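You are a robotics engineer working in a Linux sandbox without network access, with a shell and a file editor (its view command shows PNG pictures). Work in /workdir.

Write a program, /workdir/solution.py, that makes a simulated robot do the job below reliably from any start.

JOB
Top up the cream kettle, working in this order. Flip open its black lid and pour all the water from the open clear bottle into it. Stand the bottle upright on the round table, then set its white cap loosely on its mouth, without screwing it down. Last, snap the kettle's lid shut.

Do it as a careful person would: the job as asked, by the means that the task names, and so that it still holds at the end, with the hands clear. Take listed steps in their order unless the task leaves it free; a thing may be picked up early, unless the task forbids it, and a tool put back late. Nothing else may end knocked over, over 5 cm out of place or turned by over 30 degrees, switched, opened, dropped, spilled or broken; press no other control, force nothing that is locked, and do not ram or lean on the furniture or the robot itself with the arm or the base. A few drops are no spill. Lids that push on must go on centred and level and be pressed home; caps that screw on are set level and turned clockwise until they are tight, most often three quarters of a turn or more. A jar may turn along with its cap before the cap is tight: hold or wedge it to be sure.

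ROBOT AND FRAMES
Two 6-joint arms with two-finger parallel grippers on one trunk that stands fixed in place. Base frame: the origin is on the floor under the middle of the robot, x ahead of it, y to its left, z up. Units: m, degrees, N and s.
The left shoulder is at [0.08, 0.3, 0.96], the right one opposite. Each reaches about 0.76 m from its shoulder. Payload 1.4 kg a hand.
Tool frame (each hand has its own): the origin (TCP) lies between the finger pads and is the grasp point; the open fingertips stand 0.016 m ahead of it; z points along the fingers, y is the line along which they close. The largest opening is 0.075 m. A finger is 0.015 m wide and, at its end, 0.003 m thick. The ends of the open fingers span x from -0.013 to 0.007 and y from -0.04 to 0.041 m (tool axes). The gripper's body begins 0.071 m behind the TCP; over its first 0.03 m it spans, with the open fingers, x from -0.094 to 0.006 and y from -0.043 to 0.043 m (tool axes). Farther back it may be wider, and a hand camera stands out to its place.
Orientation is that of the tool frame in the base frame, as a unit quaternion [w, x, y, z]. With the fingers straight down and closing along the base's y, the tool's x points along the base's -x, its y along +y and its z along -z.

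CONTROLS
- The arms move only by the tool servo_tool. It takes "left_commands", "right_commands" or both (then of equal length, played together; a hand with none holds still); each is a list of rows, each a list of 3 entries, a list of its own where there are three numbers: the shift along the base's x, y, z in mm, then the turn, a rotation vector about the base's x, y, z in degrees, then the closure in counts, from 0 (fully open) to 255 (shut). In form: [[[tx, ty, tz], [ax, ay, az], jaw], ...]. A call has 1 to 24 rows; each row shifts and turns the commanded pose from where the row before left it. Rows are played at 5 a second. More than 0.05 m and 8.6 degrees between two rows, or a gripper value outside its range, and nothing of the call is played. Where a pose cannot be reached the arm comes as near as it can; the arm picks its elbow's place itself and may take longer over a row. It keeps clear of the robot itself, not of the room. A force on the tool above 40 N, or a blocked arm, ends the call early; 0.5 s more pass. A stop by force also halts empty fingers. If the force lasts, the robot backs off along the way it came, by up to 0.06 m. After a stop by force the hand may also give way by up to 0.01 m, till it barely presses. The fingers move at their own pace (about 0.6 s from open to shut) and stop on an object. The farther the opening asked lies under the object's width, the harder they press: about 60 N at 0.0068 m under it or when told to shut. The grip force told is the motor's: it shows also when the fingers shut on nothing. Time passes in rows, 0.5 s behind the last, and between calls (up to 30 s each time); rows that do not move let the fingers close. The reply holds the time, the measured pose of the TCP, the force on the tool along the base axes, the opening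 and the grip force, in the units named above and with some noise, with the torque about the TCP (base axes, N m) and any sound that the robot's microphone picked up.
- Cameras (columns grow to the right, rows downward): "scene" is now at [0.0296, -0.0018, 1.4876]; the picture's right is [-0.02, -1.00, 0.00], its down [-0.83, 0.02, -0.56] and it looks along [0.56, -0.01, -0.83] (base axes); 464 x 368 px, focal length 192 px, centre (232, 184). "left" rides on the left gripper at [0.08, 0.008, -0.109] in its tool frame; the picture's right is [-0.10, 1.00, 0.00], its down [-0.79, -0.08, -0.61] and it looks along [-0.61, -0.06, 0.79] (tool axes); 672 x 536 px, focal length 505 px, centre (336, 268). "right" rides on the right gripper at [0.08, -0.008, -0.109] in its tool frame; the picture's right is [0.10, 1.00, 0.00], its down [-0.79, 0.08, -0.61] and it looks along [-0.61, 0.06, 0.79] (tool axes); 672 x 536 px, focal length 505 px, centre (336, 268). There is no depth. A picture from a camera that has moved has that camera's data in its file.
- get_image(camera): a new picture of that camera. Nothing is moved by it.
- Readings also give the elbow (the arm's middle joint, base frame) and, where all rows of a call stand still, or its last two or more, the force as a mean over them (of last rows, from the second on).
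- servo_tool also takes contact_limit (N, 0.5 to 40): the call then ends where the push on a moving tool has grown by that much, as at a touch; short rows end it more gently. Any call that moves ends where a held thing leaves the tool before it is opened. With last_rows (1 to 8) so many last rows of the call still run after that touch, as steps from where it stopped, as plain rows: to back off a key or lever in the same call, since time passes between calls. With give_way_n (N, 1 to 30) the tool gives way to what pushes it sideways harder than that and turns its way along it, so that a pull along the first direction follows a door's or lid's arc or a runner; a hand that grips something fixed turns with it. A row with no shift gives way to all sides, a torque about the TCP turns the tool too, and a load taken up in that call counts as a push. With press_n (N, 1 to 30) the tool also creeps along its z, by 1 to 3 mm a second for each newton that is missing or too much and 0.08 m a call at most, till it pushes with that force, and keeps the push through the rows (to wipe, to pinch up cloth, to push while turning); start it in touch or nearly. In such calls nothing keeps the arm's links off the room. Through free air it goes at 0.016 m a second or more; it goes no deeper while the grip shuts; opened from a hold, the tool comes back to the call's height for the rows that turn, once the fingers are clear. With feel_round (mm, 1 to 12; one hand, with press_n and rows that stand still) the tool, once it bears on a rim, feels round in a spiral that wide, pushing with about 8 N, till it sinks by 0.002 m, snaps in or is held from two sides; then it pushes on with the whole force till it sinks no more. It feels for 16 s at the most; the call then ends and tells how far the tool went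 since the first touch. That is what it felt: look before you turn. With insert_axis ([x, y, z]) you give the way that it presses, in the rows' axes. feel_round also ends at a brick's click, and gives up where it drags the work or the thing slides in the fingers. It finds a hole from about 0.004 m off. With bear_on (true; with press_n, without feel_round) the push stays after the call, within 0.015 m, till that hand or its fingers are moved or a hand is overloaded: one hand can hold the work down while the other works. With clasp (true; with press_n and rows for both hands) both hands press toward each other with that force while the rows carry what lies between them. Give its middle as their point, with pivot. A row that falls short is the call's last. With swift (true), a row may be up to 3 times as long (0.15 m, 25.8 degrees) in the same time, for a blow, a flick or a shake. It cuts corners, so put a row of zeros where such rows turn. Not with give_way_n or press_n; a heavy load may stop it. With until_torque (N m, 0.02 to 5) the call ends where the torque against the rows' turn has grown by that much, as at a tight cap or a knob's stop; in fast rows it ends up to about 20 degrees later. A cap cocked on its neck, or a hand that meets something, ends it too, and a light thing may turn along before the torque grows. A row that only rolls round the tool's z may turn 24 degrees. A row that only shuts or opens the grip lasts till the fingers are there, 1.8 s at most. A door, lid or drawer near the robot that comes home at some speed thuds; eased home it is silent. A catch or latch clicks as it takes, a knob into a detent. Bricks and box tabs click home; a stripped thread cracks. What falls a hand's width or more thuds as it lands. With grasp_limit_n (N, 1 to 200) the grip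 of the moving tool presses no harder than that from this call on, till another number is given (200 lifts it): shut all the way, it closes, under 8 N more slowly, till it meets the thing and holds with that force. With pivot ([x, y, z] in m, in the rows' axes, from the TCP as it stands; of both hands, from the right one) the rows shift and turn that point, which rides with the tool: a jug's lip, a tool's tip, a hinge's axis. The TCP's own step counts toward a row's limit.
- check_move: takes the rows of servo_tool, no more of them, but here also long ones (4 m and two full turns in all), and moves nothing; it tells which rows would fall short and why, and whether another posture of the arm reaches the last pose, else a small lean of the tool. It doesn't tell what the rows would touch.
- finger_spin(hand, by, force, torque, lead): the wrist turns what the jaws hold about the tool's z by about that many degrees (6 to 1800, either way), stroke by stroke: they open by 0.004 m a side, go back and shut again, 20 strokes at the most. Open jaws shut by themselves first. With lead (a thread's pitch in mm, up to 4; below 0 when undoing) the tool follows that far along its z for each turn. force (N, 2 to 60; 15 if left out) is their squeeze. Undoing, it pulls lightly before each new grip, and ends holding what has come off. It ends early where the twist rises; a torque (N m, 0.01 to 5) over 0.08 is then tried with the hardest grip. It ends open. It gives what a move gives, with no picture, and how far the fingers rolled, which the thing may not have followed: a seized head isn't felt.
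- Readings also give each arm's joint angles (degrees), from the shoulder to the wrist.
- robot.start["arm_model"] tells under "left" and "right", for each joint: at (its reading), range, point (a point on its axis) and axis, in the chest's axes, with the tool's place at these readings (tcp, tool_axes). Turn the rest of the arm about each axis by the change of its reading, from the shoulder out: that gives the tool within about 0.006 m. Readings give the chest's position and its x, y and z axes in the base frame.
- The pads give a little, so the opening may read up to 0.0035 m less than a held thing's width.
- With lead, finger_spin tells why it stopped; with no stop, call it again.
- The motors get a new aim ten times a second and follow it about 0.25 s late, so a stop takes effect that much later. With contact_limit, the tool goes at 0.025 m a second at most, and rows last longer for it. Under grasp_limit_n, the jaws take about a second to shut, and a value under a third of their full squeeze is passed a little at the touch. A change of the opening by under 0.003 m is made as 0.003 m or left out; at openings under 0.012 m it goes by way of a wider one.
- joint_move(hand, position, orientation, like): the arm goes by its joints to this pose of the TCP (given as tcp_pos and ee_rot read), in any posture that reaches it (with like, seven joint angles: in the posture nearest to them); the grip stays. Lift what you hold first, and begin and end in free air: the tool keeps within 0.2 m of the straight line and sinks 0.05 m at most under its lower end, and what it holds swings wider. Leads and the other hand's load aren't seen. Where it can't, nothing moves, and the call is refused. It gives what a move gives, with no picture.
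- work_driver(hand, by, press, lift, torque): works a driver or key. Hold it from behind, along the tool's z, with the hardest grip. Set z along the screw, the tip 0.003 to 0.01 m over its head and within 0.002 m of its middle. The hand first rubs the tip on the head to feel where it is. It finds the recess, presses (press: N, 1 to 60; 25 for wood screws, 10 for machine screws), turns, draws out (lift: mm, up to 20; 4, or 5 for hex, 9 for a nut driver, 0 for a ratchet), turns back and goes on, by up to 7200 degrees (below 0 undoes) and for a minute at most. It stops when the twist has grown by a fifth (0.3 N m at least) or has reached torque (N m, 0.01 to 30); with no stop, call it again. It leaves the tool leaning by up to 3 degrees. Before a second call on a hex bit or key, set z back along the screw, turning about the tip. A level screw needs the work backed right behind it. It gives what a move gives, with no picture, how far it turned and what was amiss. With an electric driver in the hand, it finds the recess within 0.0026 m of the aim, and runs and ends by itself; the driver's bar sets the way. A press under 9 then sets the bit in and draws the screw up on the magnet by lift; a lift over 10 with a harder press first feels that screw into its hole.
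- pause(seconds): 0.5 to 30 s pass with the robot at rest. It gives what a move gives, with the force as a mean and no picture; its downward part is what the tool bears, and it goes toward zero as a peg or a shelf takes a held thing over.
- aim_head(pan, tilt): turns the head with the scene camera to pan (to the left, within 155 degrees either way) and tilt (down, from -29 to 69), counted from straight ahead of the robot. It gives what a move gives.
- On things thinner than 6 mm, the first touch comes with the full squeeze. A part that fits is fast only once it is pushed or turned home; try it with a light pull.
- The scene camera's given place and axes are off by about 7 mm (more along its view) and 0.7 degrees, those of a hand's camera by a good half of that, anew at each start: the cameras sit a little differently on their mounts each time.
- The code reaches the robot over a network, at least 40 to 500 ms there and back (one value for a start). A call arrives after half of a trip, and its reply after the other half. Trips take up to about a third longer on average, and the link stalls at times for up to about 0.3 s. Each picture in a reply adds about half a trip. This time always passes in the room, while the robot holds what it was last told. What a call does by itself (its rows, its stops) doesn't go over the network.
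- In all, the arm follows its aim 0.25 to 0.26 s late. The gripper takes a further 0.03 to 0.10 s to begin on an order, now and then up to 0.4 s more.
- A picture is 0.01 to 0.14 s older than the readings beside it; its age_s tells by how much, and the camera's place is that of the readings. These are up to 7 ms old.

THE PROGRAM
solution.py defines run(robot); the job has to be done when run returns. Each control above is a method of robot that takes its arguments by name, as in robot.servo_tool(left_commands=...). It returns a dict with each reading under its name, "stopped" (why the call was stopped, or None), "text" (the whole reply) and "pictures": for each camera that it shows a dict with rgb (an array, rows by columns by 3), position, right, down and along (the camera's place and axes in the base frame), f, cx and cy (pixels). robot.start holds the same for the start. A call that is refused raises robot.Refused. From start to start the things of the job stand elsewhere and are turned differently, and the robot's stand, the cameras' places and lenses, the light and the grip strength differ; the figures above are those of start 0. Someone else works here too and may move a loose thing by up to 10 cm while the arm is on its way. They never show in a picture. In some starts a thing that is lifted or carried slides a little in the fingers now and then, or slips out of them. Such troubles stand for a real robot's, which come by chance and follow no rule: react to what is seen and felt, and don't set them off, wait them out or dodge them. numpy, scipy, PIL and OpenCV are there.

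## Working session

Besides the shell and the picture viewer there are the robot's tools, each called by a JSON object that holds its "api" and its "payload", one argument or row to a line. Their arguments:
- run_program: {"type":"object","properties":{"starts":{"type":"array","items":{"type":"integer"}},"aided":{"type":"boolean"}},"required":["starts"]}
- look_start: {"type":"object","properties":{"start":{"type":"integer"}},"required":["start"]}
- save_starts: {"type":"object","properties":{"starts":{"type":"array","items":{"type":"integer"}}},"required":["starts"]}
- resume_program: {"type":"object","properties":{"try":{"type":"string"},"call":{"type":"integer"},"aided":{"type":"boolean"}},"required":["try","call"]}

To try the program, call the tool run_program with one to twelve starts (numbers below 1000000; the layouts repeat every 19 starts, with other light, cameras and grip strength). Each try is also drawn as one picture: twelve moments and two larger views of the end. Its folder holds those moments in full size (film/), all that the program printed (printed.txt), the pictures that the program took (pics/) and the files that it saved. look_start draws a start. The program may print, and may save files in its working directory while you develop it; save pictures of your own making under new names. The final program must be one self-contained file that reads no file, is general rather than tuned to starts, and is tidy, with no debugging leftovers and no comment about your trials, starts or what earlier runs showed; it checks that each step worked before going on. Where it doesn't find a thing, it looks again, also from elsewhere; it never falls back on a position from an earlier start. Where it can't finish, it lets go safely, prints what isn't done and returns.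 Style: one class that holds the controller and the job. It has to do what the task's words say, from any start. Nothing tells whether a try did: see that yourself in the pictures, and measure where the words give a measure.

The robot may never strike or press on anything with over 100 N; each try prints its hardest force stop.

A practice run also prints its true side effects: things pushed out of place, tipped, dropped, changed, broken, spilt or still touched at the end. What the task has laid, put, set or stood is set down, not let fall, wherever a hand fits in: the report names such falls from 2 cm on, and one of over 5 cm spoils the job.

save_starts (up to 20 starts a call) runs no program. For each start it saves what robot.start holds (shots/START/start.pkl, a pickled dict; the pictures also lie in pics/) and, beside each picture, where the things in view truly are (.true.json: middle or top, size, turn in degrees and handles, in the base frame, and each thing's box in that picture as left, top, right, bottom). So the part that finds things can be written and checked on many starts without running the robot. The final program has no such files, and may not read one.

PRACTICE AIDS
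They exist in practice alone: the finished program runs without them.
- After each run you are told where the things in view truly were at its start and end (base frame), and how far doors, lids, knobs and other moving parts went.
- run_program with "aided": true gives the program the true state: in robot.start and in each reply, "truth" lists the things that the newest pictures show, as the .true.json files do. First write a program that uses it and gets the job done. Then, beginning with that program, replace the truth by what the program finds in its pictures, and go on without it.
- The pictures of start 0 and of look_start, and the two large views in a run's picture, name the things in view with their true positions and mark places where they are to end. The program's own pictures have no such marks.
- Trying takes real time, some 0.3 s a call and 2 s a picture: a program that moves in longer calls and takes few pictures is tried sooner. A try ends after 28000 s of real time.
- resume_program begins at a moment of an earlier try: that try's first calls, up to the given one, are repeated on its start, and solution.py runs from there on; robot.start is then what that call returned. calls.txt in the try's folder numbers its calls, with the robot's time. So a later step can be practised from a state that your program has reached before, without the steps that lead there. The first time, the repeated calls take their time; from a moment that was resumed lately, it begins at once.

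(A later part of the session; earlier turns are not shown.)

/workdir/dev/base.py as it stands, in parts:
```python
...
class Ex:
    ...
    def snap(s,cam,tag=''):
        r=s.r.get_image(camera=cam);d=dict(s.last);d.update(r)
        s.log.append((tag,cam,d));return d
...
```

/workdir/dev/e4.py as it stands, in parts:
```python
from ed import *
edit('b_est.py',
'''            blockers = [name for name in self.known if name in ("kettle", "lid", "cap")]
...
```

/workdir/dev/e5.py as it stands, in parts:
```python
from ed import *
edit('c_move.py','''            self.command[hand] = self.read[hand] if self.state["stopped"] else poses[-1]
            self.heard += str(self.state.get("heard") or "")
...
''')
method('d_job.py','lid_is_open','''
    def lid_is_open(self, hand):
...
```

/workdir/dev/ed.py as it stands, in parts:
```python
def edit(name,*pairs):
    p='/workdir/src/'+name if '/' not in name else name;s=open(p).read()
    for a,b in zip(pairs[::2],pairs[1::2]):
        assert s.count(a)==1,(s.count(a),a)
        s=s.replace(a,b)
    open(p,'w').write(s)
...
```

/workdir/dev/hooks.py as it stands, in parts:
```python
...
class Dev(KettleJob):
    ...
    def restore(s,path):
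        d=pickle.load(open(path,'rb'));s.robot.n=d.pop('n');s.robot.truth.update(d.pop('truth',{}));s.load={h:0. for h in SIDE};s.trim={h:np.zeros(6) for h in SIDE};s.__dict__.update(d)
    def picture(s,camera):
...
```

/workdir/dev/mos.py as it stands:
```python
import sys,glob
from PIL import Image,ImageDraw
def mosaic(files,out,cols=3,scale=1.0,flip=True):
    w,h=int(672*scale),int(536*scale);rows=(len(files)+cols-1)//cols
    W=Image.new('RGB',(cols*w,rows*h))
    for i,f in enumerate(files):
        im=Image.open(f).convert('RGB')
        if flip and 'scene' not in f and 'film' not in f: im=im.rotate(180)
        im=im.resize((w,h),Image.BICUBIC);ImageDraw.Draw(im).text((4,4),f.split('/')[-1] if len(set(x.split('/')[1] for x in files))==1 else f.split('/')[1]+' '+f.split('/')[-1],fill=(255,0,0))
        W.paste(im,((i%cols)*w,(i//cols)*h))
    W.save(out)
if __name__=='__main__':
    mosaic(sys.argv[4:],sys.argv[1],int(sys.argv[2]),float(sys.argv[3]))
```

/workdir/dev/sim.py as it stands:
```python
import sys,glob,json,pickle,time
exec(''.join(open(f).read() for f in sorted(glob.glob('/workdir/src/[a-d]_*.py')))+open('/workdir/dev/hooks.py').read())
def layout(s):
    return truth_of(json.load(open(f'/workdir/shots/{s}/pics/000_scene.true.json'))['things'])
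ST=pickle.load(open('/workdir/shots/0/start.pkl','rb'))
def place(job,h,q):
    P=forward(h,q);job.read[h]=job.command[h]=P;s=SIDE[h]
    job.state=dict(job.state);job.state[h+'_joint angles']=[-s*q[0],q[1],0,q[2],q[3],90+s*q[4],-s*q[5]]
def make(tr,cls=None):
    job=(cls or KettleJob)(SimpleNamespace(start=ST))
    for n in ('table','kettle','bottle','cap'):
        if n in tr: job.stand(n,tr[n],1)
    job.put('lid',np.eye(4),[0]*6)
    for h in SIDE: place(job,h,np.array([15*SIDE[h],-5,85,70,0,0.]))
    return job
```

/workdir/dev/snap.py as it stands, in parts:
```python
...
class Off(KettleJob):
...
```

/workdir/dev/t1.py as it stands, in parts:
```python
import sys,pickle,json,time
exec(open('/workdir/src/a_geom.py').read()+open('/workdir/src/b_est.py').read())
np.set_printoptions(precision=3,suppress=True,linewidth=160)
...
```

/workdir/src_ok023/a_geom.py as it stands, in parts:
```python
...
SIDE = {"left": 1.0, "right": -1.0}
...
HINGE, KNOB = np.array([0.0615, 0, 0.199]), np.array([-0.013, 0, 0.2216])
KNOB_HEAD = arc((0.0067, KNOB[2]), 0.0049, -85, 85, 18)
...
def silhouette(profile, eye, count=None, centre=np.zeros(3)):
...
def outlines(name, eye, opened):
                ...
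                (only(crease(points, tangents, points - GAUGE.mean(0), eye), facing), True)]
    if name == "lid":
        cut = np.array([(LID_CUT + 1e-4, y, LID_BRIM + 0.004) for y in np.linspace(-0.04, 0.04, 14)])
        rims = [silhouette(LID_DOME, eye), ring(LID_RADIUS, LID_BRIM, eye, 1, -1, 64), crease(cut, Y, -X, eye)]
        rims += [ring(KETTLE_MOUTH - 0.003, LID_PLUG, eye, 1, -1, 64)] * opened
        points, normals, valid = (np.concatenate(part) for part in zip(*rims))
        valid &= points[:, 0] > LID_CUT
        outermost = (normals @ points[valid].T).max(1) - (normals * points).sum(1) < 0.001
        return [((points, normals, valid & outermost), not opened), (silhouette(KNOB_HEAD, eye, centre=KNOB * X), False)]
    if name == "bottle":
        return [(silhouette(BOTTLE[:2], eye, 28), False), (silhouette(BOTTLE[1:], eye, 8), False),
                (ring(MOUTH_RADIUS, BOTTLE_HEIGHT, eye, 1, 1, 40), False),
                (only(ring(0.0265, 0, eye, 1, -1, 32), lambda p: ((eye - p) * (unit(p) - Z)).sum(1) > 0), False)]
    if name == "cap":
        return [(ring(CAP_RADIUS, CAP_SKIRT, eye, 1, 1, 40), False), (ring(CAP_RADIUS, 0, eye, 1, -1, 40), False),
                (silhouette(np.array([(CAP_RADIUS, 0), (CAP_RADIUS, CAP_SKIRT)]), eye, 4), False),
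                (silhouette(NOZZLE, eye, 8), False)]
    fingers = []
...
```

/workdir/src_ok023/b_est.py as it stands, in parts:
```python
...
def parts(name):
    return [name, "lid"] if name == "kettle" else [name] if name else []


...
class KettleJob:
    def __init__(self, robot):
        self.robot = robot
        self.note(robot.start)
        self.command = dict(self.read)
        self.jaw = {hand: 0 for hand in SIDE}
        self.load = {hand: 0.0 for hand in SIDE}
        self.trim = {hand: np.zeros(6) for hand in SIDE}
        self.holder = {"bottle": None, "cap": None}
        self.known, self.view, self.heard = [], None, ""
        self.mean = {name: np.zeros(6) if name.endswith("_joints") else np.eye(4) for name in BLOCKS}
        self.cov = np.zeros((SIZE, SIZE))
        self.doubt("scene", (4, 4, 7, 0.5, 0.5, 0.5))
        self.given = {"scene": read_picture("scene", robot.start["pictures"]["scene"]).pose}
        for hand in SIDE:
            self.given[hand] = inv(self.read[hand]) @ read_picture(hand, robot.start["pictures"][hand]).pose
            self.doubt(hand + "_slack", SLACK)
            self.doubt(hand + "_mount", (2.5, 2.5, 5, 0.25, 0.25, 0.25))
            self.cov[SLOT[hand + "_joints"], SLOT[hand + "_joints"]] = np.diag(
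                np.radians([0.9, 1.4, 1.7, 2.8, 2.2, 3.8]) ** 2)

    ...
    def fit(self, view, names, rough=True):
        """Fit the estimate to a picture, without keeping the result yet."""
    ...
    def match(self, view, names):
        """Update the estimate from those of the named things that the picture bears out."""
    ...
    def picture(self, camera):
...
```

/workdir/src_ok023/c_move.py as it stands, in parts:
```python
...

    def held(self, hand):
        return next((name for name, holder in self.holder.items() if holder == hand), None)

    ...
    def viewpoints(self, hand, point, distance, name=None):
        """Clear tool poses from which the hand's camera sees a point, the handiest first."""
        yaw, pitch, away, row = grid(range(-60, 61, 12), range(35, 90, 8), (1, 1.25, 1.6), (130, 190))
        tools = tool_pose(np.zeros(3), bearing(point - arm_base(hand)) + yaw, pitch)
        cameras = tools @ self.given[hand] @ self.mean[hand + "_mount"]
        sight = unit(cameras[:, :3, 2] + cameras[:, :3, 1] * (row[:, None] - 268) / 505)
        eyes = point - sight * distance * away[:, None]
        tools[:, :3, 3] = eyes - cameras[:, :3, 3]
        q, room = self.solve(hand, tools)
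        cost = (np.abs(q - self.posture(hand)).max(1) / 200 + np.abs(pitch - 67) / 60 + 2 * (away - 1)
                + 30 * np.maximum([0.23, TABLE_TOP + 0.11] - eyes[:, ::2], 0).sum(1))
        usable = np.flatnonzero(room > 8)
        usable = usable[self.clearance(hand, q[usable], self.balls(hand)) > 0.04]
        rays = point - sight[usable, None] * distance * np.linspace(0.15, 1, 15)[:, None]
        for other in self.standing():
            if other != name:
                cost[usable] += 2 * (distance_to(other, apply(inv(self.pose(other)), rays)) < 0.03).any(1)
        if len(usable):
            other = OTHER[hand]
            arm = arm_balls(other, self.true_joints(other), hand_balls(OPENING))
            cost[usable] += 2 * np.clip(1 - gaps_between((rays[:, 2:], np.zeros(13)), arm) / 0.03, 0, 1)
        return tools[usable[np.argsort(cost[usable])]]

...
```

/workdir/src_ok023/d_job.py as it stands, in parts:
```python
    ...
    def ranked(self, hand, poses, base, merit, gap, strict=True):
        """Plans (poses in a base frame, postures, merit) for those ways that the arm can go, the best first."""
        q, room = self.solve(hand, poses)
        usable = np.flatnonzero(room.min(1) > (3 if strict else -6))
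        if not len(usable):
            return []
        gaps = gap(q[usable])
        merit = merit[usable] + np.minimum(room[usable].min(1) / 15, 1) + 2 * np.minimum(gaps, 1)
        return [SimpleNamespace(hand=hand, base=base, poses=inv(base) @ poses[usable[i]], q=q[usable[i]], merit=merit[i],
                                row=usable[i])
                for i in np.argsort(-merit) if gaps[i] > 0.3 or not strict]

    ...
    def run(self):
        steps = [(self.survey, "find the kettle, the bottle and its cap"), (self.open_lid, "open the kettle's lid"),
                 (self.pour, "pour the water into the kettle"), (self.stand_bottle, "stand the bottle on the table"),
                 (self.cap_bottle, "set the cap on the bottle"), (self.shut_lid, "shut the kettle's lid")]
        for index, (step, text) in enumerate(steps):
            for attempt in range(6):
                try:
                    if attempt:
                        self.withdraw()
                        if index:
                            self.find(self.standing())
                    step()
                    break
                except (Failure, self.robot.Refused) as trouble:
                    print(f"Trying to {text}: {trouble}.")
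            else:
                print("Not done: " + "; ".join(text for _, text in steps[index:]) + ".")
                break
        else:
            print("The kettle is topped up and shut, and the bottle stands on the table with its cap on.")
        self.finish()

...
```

```bash
cd /workdir && python3 dev/mos.py /tmp/m.png 2 1 runs/023_start0/ov_020_left.jpg runs/023_start0/ov_022_left.jpg runs/023_start0/ov_058_left.jpg runs/023_start0/ov_061_left.jpg; cat > dev/t8.py <<'EOF'
from snap import *
for n in ('022','040','058','061'):
    j=Off(f'/workdir/runs/023_start0/snap_{n}.pkl');v=j.picture(j.cam)
    print(j.match(v,[n for n in j.known if n not in parts('kettle')]))
    r=j.fit(v,['kettle','lid']);print(r.scores,r.counts)
    r=j.fit(v,['lid']);print(r.scores,r.counts)
EOF
cd dev; python3 t8.py
```

```text
{'bottle': np.float64(0.7151535098756531)}
{'kettle': np.float64(0.7362960835673527), 'lid': np.float64(0.4134016165390898)} {'kettle': 10, 'lid': 87}
{'lid': np.float64(0.448003612148983)} {'lid': 85}
{'bottle': np.float64(0.7386458222138017)}
{'kettle': np.float64(0.7624334603314085), 'lid': np.float64(0.41880689704186747)} {'kettle': 10, 'lid': 90}
{'lid': np.float64(0.4552003715825854)} {'lid': 85}
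{'bottle': np.float64(0.7351995859730279)}
{'kettle': np.float64(0.7249957535404401), 'lid': np.float64(0.4621737840267556)} {'kettle': 10, 'lid': 89}
{'lid': np.float64(0.5042436210090054)} {'lid': 90}
{'bottle': np.float64(0.6929701790998853)}
{'kettle': np.float64(0.7261473202975954), 'lid': np.float64(0.7134850782176062)} {'kettle': 10, 'lid': 116}
{'lid': np.float64(0.7182394107120939)} {'lid': 110}
```

View /tmp/m.png

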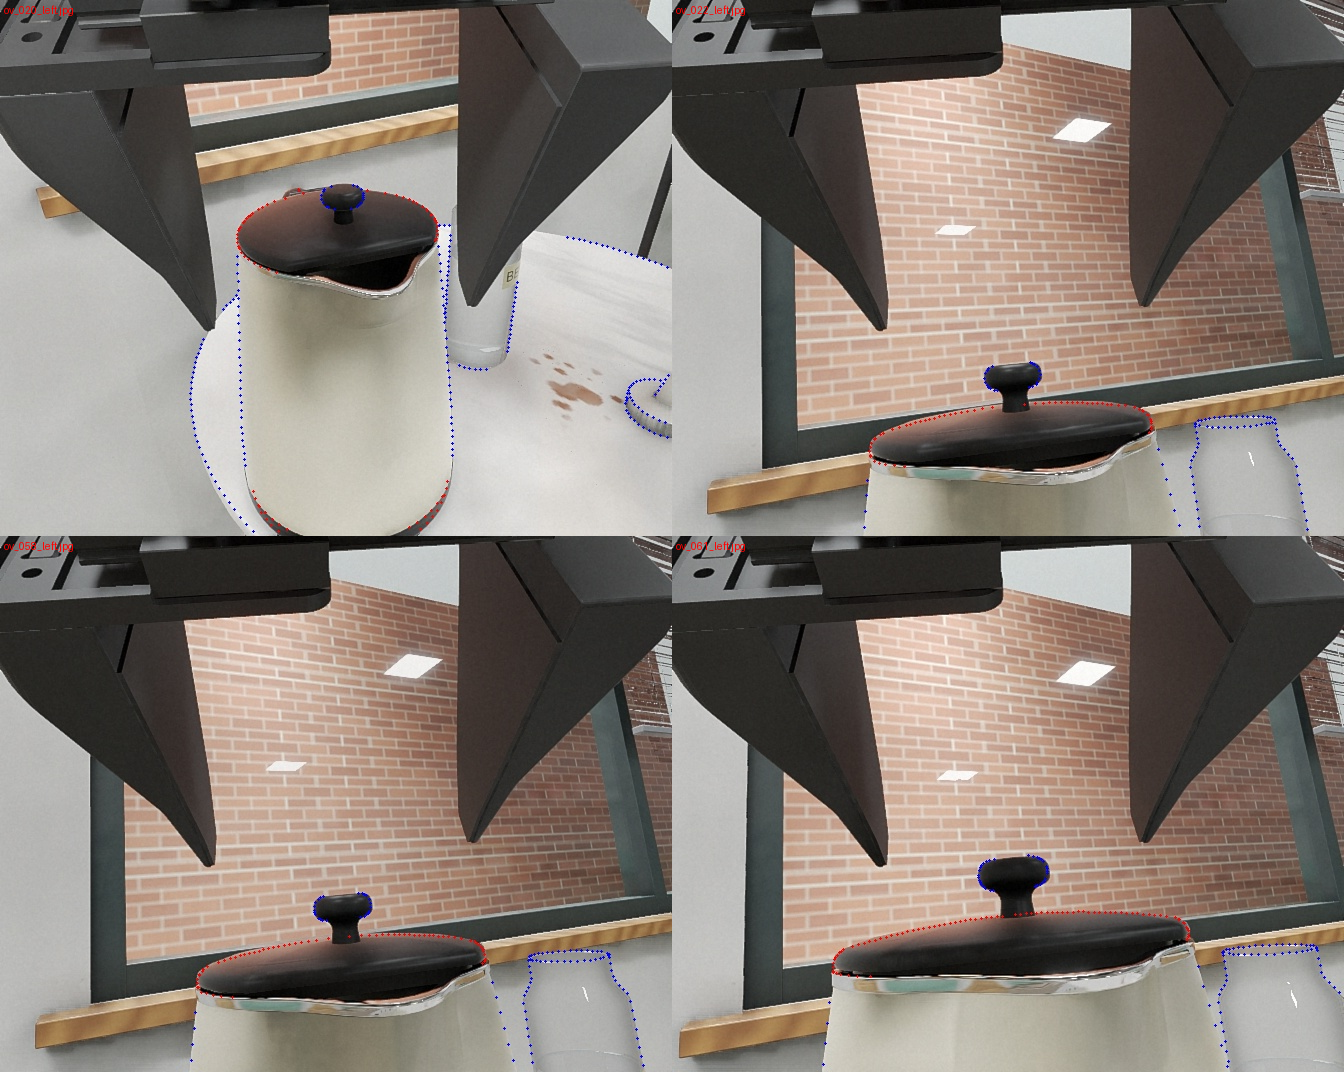

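```bash
cd /workdir/dev && cat > e6.py <<'EOF'
from ed import *
edit('a_geom.py','''        return [((points, normals, valid & outermost), not opened), (silhouette(KNOB_HEAD, eye, centre=KNOB * X), False)]
''','''        return [((points, normals, valid & outermost), not opened and eye[2] > 0.35),
                (silhouette(KNOB_HEAD, eye, centre=KNOB * X), False)]
''')
edit('b_est.py','''        self.known, self.view, self.heard = [], None, ""
''','''        self.known, self.view, self.heard, self.attempt = [], None, "", 0
''')
edit('c_move.py','''    def held(self, hand):''','''    def whim(self, count):
        """Chance merit that makes each new attempt at a step differ from the last."""
        return np.random.default_rng(self.attempt).uniform(0, 0.25 * min(self.attempt, 3), count)

    def held(self, hand):''',
'''        usable = np.flatnonzero(room > 8)
''','''        cost, usable = cost + self.whim(len(cost)), np.flatnonzero(room > 8)
''')
edit('d_job.py','''        merit = merit[usable] + np.minimum(room[usable].min(1) / 15, 1) + 2 * np.minimum(gaps, 1)
''','''        merit = (merit - self.whim(len(merit)))[usable] + np.minimum(room[usable].min(1) / 15, 1) + 2 * np.minimum(gaps, 1)
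''','''            for attempt in range(6):
                try:
                    if attempt:
''','''            for self.attempt in range(6):
                try:
                    if self.attempt:
''')
edit('/workdir/dev/hooks.py',"s.load={h:0. for h in SIDE};","s.attempt=0;s.load={h:0. for h in SIDE};")
edit('/workdir/dev/snap.py',"s.__dict__.update(d)","s.attempt=0;s.__dict__.update(d)")
EOF
python3 e6.py; python3 t8.py; cd ..; for s in 3 5 14; do grep -c . runs/023_start$s/trace.txt; grep 'look\|hold change\|seat\|!!\|blocked\|lid_is_open\|click' runs/023_start$s/trace.txt | cut -c1-190 | sed 's/| jump.*| err/| err/' | awk 'NR>0' > /tmp/l$s.txt; done; cat /tmp/l5.txt
```

```text
{'bottle': np.float64(0.7151535098756531)}
{'kettle': np.float64(0.7023855154054088), 'lid': np.float64(0.7613745371881797)} {'kettle': 10, 'lid': 87}
{'lid': np.float64(0.7979947768035608)} {'lid': 81}
{'bottle': np.float64(0.7386458222138017)}
{'kettle': np.float64(0.729691748660626), 'lid': np.float64(0.7725428544141522)} {'kettle': 10, 'lid': 87}
{'lid': np.float64(0.7647146377580891)} {'lid': 89}
{'bottle': np.float64(0.7351995859730279)}
{'kettle': np.float64(0.7236580893510979), 'lid': np.float64(0.7474860308432848)} {'kettle': 10, 'lid': 89}
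{'lid': np.float64(0.7562810949827061)} {'lid': 85}
{'bottle': np.float64(0.6929701790998853)}
{'kettle': np.float64(0.7280668640697361), 'lid': np.float64(0.759103119895203)} {'kettle': 10, 'lid': 115}
{'lid': np.float64(0.758399641477368)} {'lid': 115}
322
316
333
   look left ('kettle', 0.597) table:0.79 bottle:0.79 kettle:0.72 lid:0.78 | err kettle[-5. -0.  0.] bottle[-7.  2
   look right ('bottle', 0.597) table:0.69 kettle:0.90 bottle:0.69 | err kettle[-5.  1.  0.] bottle[-7.  2.  0.] cap[-77.  36.   0.] lid 0.0 -
   look right ('cap', 0.597) table:0.72 kettle:0.91 bottle:0.78 cap:0.57 | err kettle[-6.  0.  0.] bottle[-7.  1.  0.] cap[-7.  2.  0.] lid 0.0 -0.0
   look left ('kettle', 0.13) table:0.74 bottle:0.82 kettle:0.66 lid:0.75 | err kettle[-5.  0.  0.] bottle[-7.  1.  0.] cap[-7.  2.  0.] lid 0.0 -0.0
   look left ('kettle',) lid:0.55 | err kettle[-6.  0.  0.] bottle[-7.  2.  0.] cap[-7.  2.  0.] lid 0.0 -0.0
   look left ('kettle',) lid:0.63 | err kettle[-5.  0.  0.] bottle[-7.  1.  0.] cap[-7.  2.  0.] lid 0.0 -0.0
>> lid_is_open left
   look left ('kettle', 0.13) table:0.53 bottle:0.73 kettle:0.78 lid:0.61 | err kettle[-5.  0.  0.] bottle[-7.  1.  0.] cap[-7.  2.  0.] lid 82.0 82.0
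<< lid_is_open True 10.6s
   look right ('bottle', 0.13) table:0.71 kettle:0.88 bottle:0.70 | err kettle[-5.  0.  0.] bottle[-7.  1.  0.] cap[-7.  2.  0.] lid 82.0 82.0
   look right ('bottle',) bottle:0.63 | err kettle[-4.  1.  0.] bottle[-5.  2.  0.] cap[-5.  2.  0.] 
   look right ('bottle',) table:0.79 bottle:0.63 | err kettle[-4.  1.  0.] bottle[-5.  2.  0.] cap[-5.  2.  0.] lid 82.0 82.0
   look left ('bottle', 0.13) table:0.78 cap:0.61 bottle:0.85 | err kettle[-5.  1.  0.] bottle[-11.   1.   2.] cap[-6.  2.  0.] lid 82.0 82.0
   hold change [-2.523  0.05  -2.27  -0.258  0.299  0.   ] grasp [-0.005 -0.     0.098] tilt 2.8990525816665573 3
   look left ('bottle', 0.13) table:0.78 bottle:0.78 | err kettle[-5.  1.  0.] bottle[-8.  1.  2.] cap[-6.  1.  0.] lid 82.0 82.0
   hold change [-1.084  0.972 -0.086  0.837  0.298 -0.   ] grasp [-0.005 -0.     0.098] tilt 1.7445150144698052 1
   look scene ('kettle',) table:0.83 bottle:0.58 kettle:0.76 lid:0.63 | err kettle[-5.  1.  0.] bottle[-8.  1.  1.] cap[-6.  1.  0.] lid 82.0 82.0
   look left ('bottle', 0.13) table:0.76 bottle:0.82 | err kettle[-4.  0.  0.] bottle[-2.  5.  2.] cap[-6.  1.  0.] lid 82.0 81.8
   hold change [ 4.179  0.053  1.306  0.117 -1.326 -0.   ] grasp [-0.007  0.     0.097] tilt 1.7970305771983595 2
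   look left ('bottle', 0.13) table:0.62 cap:0.61 bottle:0.75 | err kettle[-5.  0.  0.] bottle[-7.  1.  3.] cap[-6.  1.  0.] lid 82.0 81.8
   hold change [ 0.561 -0.621  0.259 -0.278 -0.126  0.   ] grasp [-0.007  0.     0.096] tilt 1.8851024234291318 2
   look right ('bottle', 0.13) table:0.69 kettle:0.87 bottle:0.71 | err kettle[-5.  1.  0.] bottle[-6.  2.  0.] cap[-6.  2.  0.] lid 82.0 81
   seat [-130.373  -93.87  -166.   ] 0.0 False
   look right ('cap', 0.13) table:0.60 kettle:0.96 bottle:0.86 cap:0.60 | err kettle[-5.  2.  0.] bottle[-7.  1.  0.] cap[-6.  2.  0.] lid 82.0 81.8
   look right ('cap',) table:0.60 kettle:1.08 bottle:0.83 cap:0.55 | err kettle[-5.  2.  0.] bottle[-7.  1.  0.] cap[-5.  3.  0.] lid 82.0 81.8
   look right ('cap',) table:0.62 bottle:0.82 cap:0.57 | err kettle[-5.  2.  0.] bottle[-7.  1.  0.] cap[-5.  3.  0.] lid 82.0 81.8
   look right ('cap',) table:0.56 bottle:0.78 cap:0.62 | err kettle[-5.  2.  0.] bottle[-7.  1.  0.] cap[-5.  3.  0.] lid 82.0 81.8
   look right ('cap',) table:0.55 bottle:0.81 cap:0.69 | err kettle[-5.  2.  0.] bottle[-7.  1.  0.] cap[-5.  3.  0.] lid 82.0 81.8
   look right ('bottle',) table:0.73 kettle:0.66 cap:0.59 bottle:0.53 | err kettle[-5.  2.  0.] bottle[-6.  2.  0.] cap[-6.  1.  0.] lid 82.0 81.8
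   look right ('bottle',) table:0.71 kettle:0.70 cap:0.65 bottle:0.55 | err kettle[-5.  2.  0.] bottle[-6.  2.  0.] cap[-7.  1.  1.] lid 82.0 81.8
   look right ('bottle',) table:0.66 kettle:0.67 cap:0.67 bottle:0.61 | err kettle[-5.  2.  0.] bottle[-6.  2.  0.] cap[-7.  1.  1.] lid 82.0 81.8
   seat [1.289 0.76  0.565] 0.6515519873452185 True
   look right ('cap', 0.13) table:0.67 kettle:0.73 bottle:0.54 cap:0.60 | err kettle[-4.  2.  0.] bottle[-8.  1.  0.] cap[-7.  1.  1.] lid 82.0 81.8
   seat [0.625 0.559 0.733] 0.573287940165378 True
>> lid_is_open left
   look left ('kettle', 0.13) table:0.62 bottle:0.88 kettle:0.68 lid:0.64 | err kettle[-4.  2.  0.] bottle[-8.  1.  0.] cap[-8.  1.  1.] lid 82.0 81.8
<< lid_is_open True 7.4s
#141 t257.8 servo_tool left n19 p[0.503 0.199 1.035] F[-0.7 -2.1 -3.3] T[-0.08 -0.11  0.05] w0.0 g44.3  click heard: click
>> lid_is_open left
   look left ('kettle', 0.13) table:0.51 bottle:0.90 cap:0.59 kettle:0.69 | err kettle[-4.  1.  0.] bottle[-8.  1.  0.] cap[-8.  1.  1.] lid 82.0 -0.0
   look scene ('kettle',) table:0.84 bottle:0.84 kettle:0.77 | err kettle[-4.  1.  0.] bottle[-8.  1.  0.] cap[-8.  1.  1.] lid 82.0 -0.0
<< lid_is_open False 13.4s
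```

```bash
cd /workdir; ls; wc -l src/*.py; cat dev/build.py; cat dev/all.py; cat dev/hooks.py
```

```text
dev
pics
runs
shots
solution.py
src
src_ok023
src_old1
src_old2
start0
tab.py
  414 src/a_geom.py
  384 src/b_est.py
  257 src/c_move.py
  511 src/d_job.py
 1566 total
import sys,glob
src=''.join(open(f).read() for f in sorted(glob.glob('/workdir/src/[a-d]_*.py')))
if len(sys.argv)>1: src+=open('/workdir/dev/hooks.py').read()+open(sys.argv[1]).read()
else: src+='\n\ndef run(robot):\n    KettleJob(robot).run()\n'
open('/workdir/solution.py','w').write(src);compile(src,'solution.py','exec')

def run(robot):
    Dev(robot).run()


# ======== dev hooks
import pickle, time, os
np.set_printoptions(precision=3, suppress=True, linewidth=160)
def truth_of(tr):
    T={t['name']:t for t in tr};o={}
    if 'second bistro table top' in T: o['table']=frame(T['second bistro table top']['top'])
    if 'kettle lid' in T and 'kettle' in T:
        l=T['kettle lid'];o['kettle']=frame(l['pivot'][:2]+[.72])@turn(Z,T['kettle']['yaw'])@frame(-HINGE*X)
    for k,n in (('bottle','berry squeeze bottle'),('cap','berry squeeze bottle cap')):
        if n in T:o[k]=frame(T[n]['centre'][:2]+[T[n]['foot_top_z'][0]])
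    return o
class Spy:
    def __init__(s,robot): s.robot=robot;s.start=robot.start;s.Refused=robot.Refused;s.n=0;s.truth={};s.pic=None;s.take(robot.start);s.log=open('trace.txt','w')
    def take(s,r):
        for t in r.get('truth') or []: s.truth[t['name']]=t
    def __getattr__(s,k):
        def f(**kw):
            r=getattr(s.robot,k)(**kw);s.n+=1;s.take(r)
            if k=='get_image': s.pic=r['pictures'][kw['camera']];s.say(f"#{s.n} pic {kw['camera']}")
            else:
                h='left' if 'left_commands' in kw or kw.get('hand')=='left' else 'right';rows=kw.get(h+'_commands',[])
                extra=[l for l in r['text'].split('\n') if not any(w in l for w in ('_tcp_pos','_ee_rot','_ft_','_width','_grip_force','_joint','_elbow','chest','head pan','clock','joints allow','truth','mean force'))]
                s.say(f"#{s.n} t{r['clock']:.1f} {k} {h} n{len(rows)} p{np.array(r[h+'_tcp_pos'])} F{np.array(r[h+'_ft_force'])} T{np.array(r[h+'_ft_torque'])} w{r[h+'_width']} g{r[h+'_grip_force']} {r['stopped'] or ''} {r.get('heard','')} {' / '.join(extra)[:300]}")
            return r
        return f
    def say(s,*a): print(*a,file=s.log,flush=True)
class Dev(KettleJob):
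    def __init__(s,robot,resume=None):
        if resume: s.robot=Spy(robot);s.restore('/workdir/runs/'+resume+'.pkl')
        else: super().__init__(Spy(robot))
    def say(s,*a): s.robot.say(*a)
    def dump(s): return pickle.loads(pickle.dumps({k:v for k,v in s.__dict__.items() if k not in('robot','snaps')}))
    def mark(s,tag):
        d=s.dump();d['n']=s.robot.n;d['truth']=s.robot.truth;pickle.dump(d,open(f'state_{tag}.pkl','wb'));s.say('==',tag,'after call',s.robot.n)
    def restore(s,path):
        d=pickle.load(open(path,'rb'));s.robot.n=d.pop('n');s.robot.truth.update(d.pop('truth',{}));s.attempt=0;s.load={h:0. for h in SIDE};s.trim={h:np.zeros(6) for h in SIDE};s.__dict__.update(d)
    def picture(s,camera):
        v=super().picture(camera);s.view=None;s.snap=None
        pickle.dump((s.dump(),camera,s.robot.pic,list(s.robot.truth.values())),open(f'snap_{s.robot.n:03d}.pkl','wb'))
        s.robot.view=v;return v
    def draw(s):
        v=s.robot.view;m=s.marks(v,s.frames(),s.known);k=2 if v.camera=='scene' else 1
        im=cv2.resize(np.array(s.robot.pic['rgb'],np.uint8),None,fx=k,fy=k,interpolation=cv2.INTER_CUBIC)
        for u,d in zip(m.pixels,m.dark): cv2.circle(im,tuple(int(round((x+.5)*k-.5)) for x in u),1,(255,0,0) if d else (0,0,255),-1)
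        cv2.imwrite(f'ov_{s.robot.n:03d}_{v.camera}.jpg',im[...,::-1])
    def look(s,camera,*a,**k):
        b=s.frames();r=super().look(camera,*a,**k);P=s.frames();tr=truth_of(s.robot.truth.values())
        s.say('   look',camera,a,' '.join(f'{n}:{x:.2f}' for n,x in r.items()),'| jump',*[f'{n} {apart(b[n],P[n])[0]*1000:.1f}/{apart(b[n],P[n])[1]:.1f}' for n in [camera]*(camera in SIDE)+s.known if apart(b[n],P[n])[0]>.001],'| err',*[f'{n}{((P[n][:3,3]-tr[n][:3,3])*1000).round()}' for n in s.known if n in tr and n!='table'],f'lid {s.lid_angle():.1f}',s.robot.truth.get('kettle lid',{}).get('now',''))
        s.draw();return r
    def off(s,hand,goal,tag=''):
        s.say('   off',tag,untwist(inv(goal)@s.pose(hand))*[1000,1000,1000,57.3,57.3,57.3],'base',(s.pose(hand)[:3,3]-goal[:3,3])*1000)
    def plan_opening(s):
        t=time.time();r=super().plan_opening();s.say('   plan',[(p.hand,round(p.merit,2),p.q[1].round(),p.q[-2].round()) for p in r if p],'%.1fs'%(time.time()-t));return r
    def settle(s,hand,goal,*a,**k):
        s.off(hand,goal,'before');super().settle(hand,goal,*a,**k);s.off(hand,goal,'after')
    def fix(s):
        tr=truth_of(s.robot.truth.values())
        for n in ('bottle','cap'):
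            if n in tr and norm(s.mean[n][:3,3]-tr[n][:3,3])>.03: s.say('FIX',n);s.stand(n,tr[n],10)
def traced(name,mark=False):
    def f(s,*a,**k):
        t=time.time();s.say('>>',name,*[x for x in a if isinstance(x,str)])
        try: r=getattr(KettleJob,name)(s,*a,**k)
        except Exception as e: s.say('!!',name,repr(e));raise
        s.say('<<',name,r if isinstance(r,(bool,np.bool_,float)) else '','%.1fs'%(time.time()-t))
        if mark: s.mark(name+str(s.robot.n))
        return r
    setattr(Dev,name,f)
for _n in 'survey open_lid pick_bottle bring_to_kettle pour stand_bottle pick_cap cap_bottle shut_lid withdraw'.split(): traced(_n,True)
for _n in 'find lid_is_open weigh set_down'.split(): traced(_n)
def _pp(s,hand,grasp):
    t=time.time();r=KettleJob.pour_plan(s,hand,grasp);s.say('   pour_plan',hand,grasp[2,3].round(3),r and round(r.merit,2),'%.1fs'%(time.time()-t));return r
Dev.pour_plan=_pp
def _seat(s):
    r=KettleJob.cap_is_seated(s);m=inv(s.seat())@s.pose('cap');s.say('   seat',m[:3,3]*1000,lean(m),r);return r
Dev.cap_is_seated=_seat
def _wb(s):
    a=s.mean['bottle'];KettleJob.watch_bottle(s);g=inv(s.mean['bottle']);s.say('   hold change',untwist(inv(a)@s.mean['bottle'])*[1000,1000,1000,57.3,57.3,57.3],'grasp',g[:3,3],'tilt',lean(s.pose('bottle')),s.robot.truth.get('berry squeeze bottle',{}).get('tilt'))
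Dev.watch_bottle=_wb
def _nd(s,hand,shift,*a):
    KettleJob.nudge(s,hand,shift,*a);n=s.held(hand)
    if n=='cap': m=inv(s.seat())@s.pose('cap');s.say('   cap at',m[:3,3]*1000,'%.1f'%lean(m))
    elif n: m=s.pose(n);s.say('   z %.1f lean %.1f'%(1000*(m[2,3]-.72),lean(m)))
Dev.nudge=_nd
def _play(s,hand,commands,**k):
    try: KettleJob.play(s,hand,commands,**k)
    finally:
        c=commands[-1];d,a=apart(c,s.read[hand]);q=inverse(hand,c)[0]
        if d>.012 or s.state['stopped']: s.say('      lag %.1f mm %.1f deg'%(d*1000,a),(s.read[hand][:3,3]-c[:3,3])*1000,'q',q.round(),'dq',(s.joints(hand)-q).round(1))
Dev.play=_play
```

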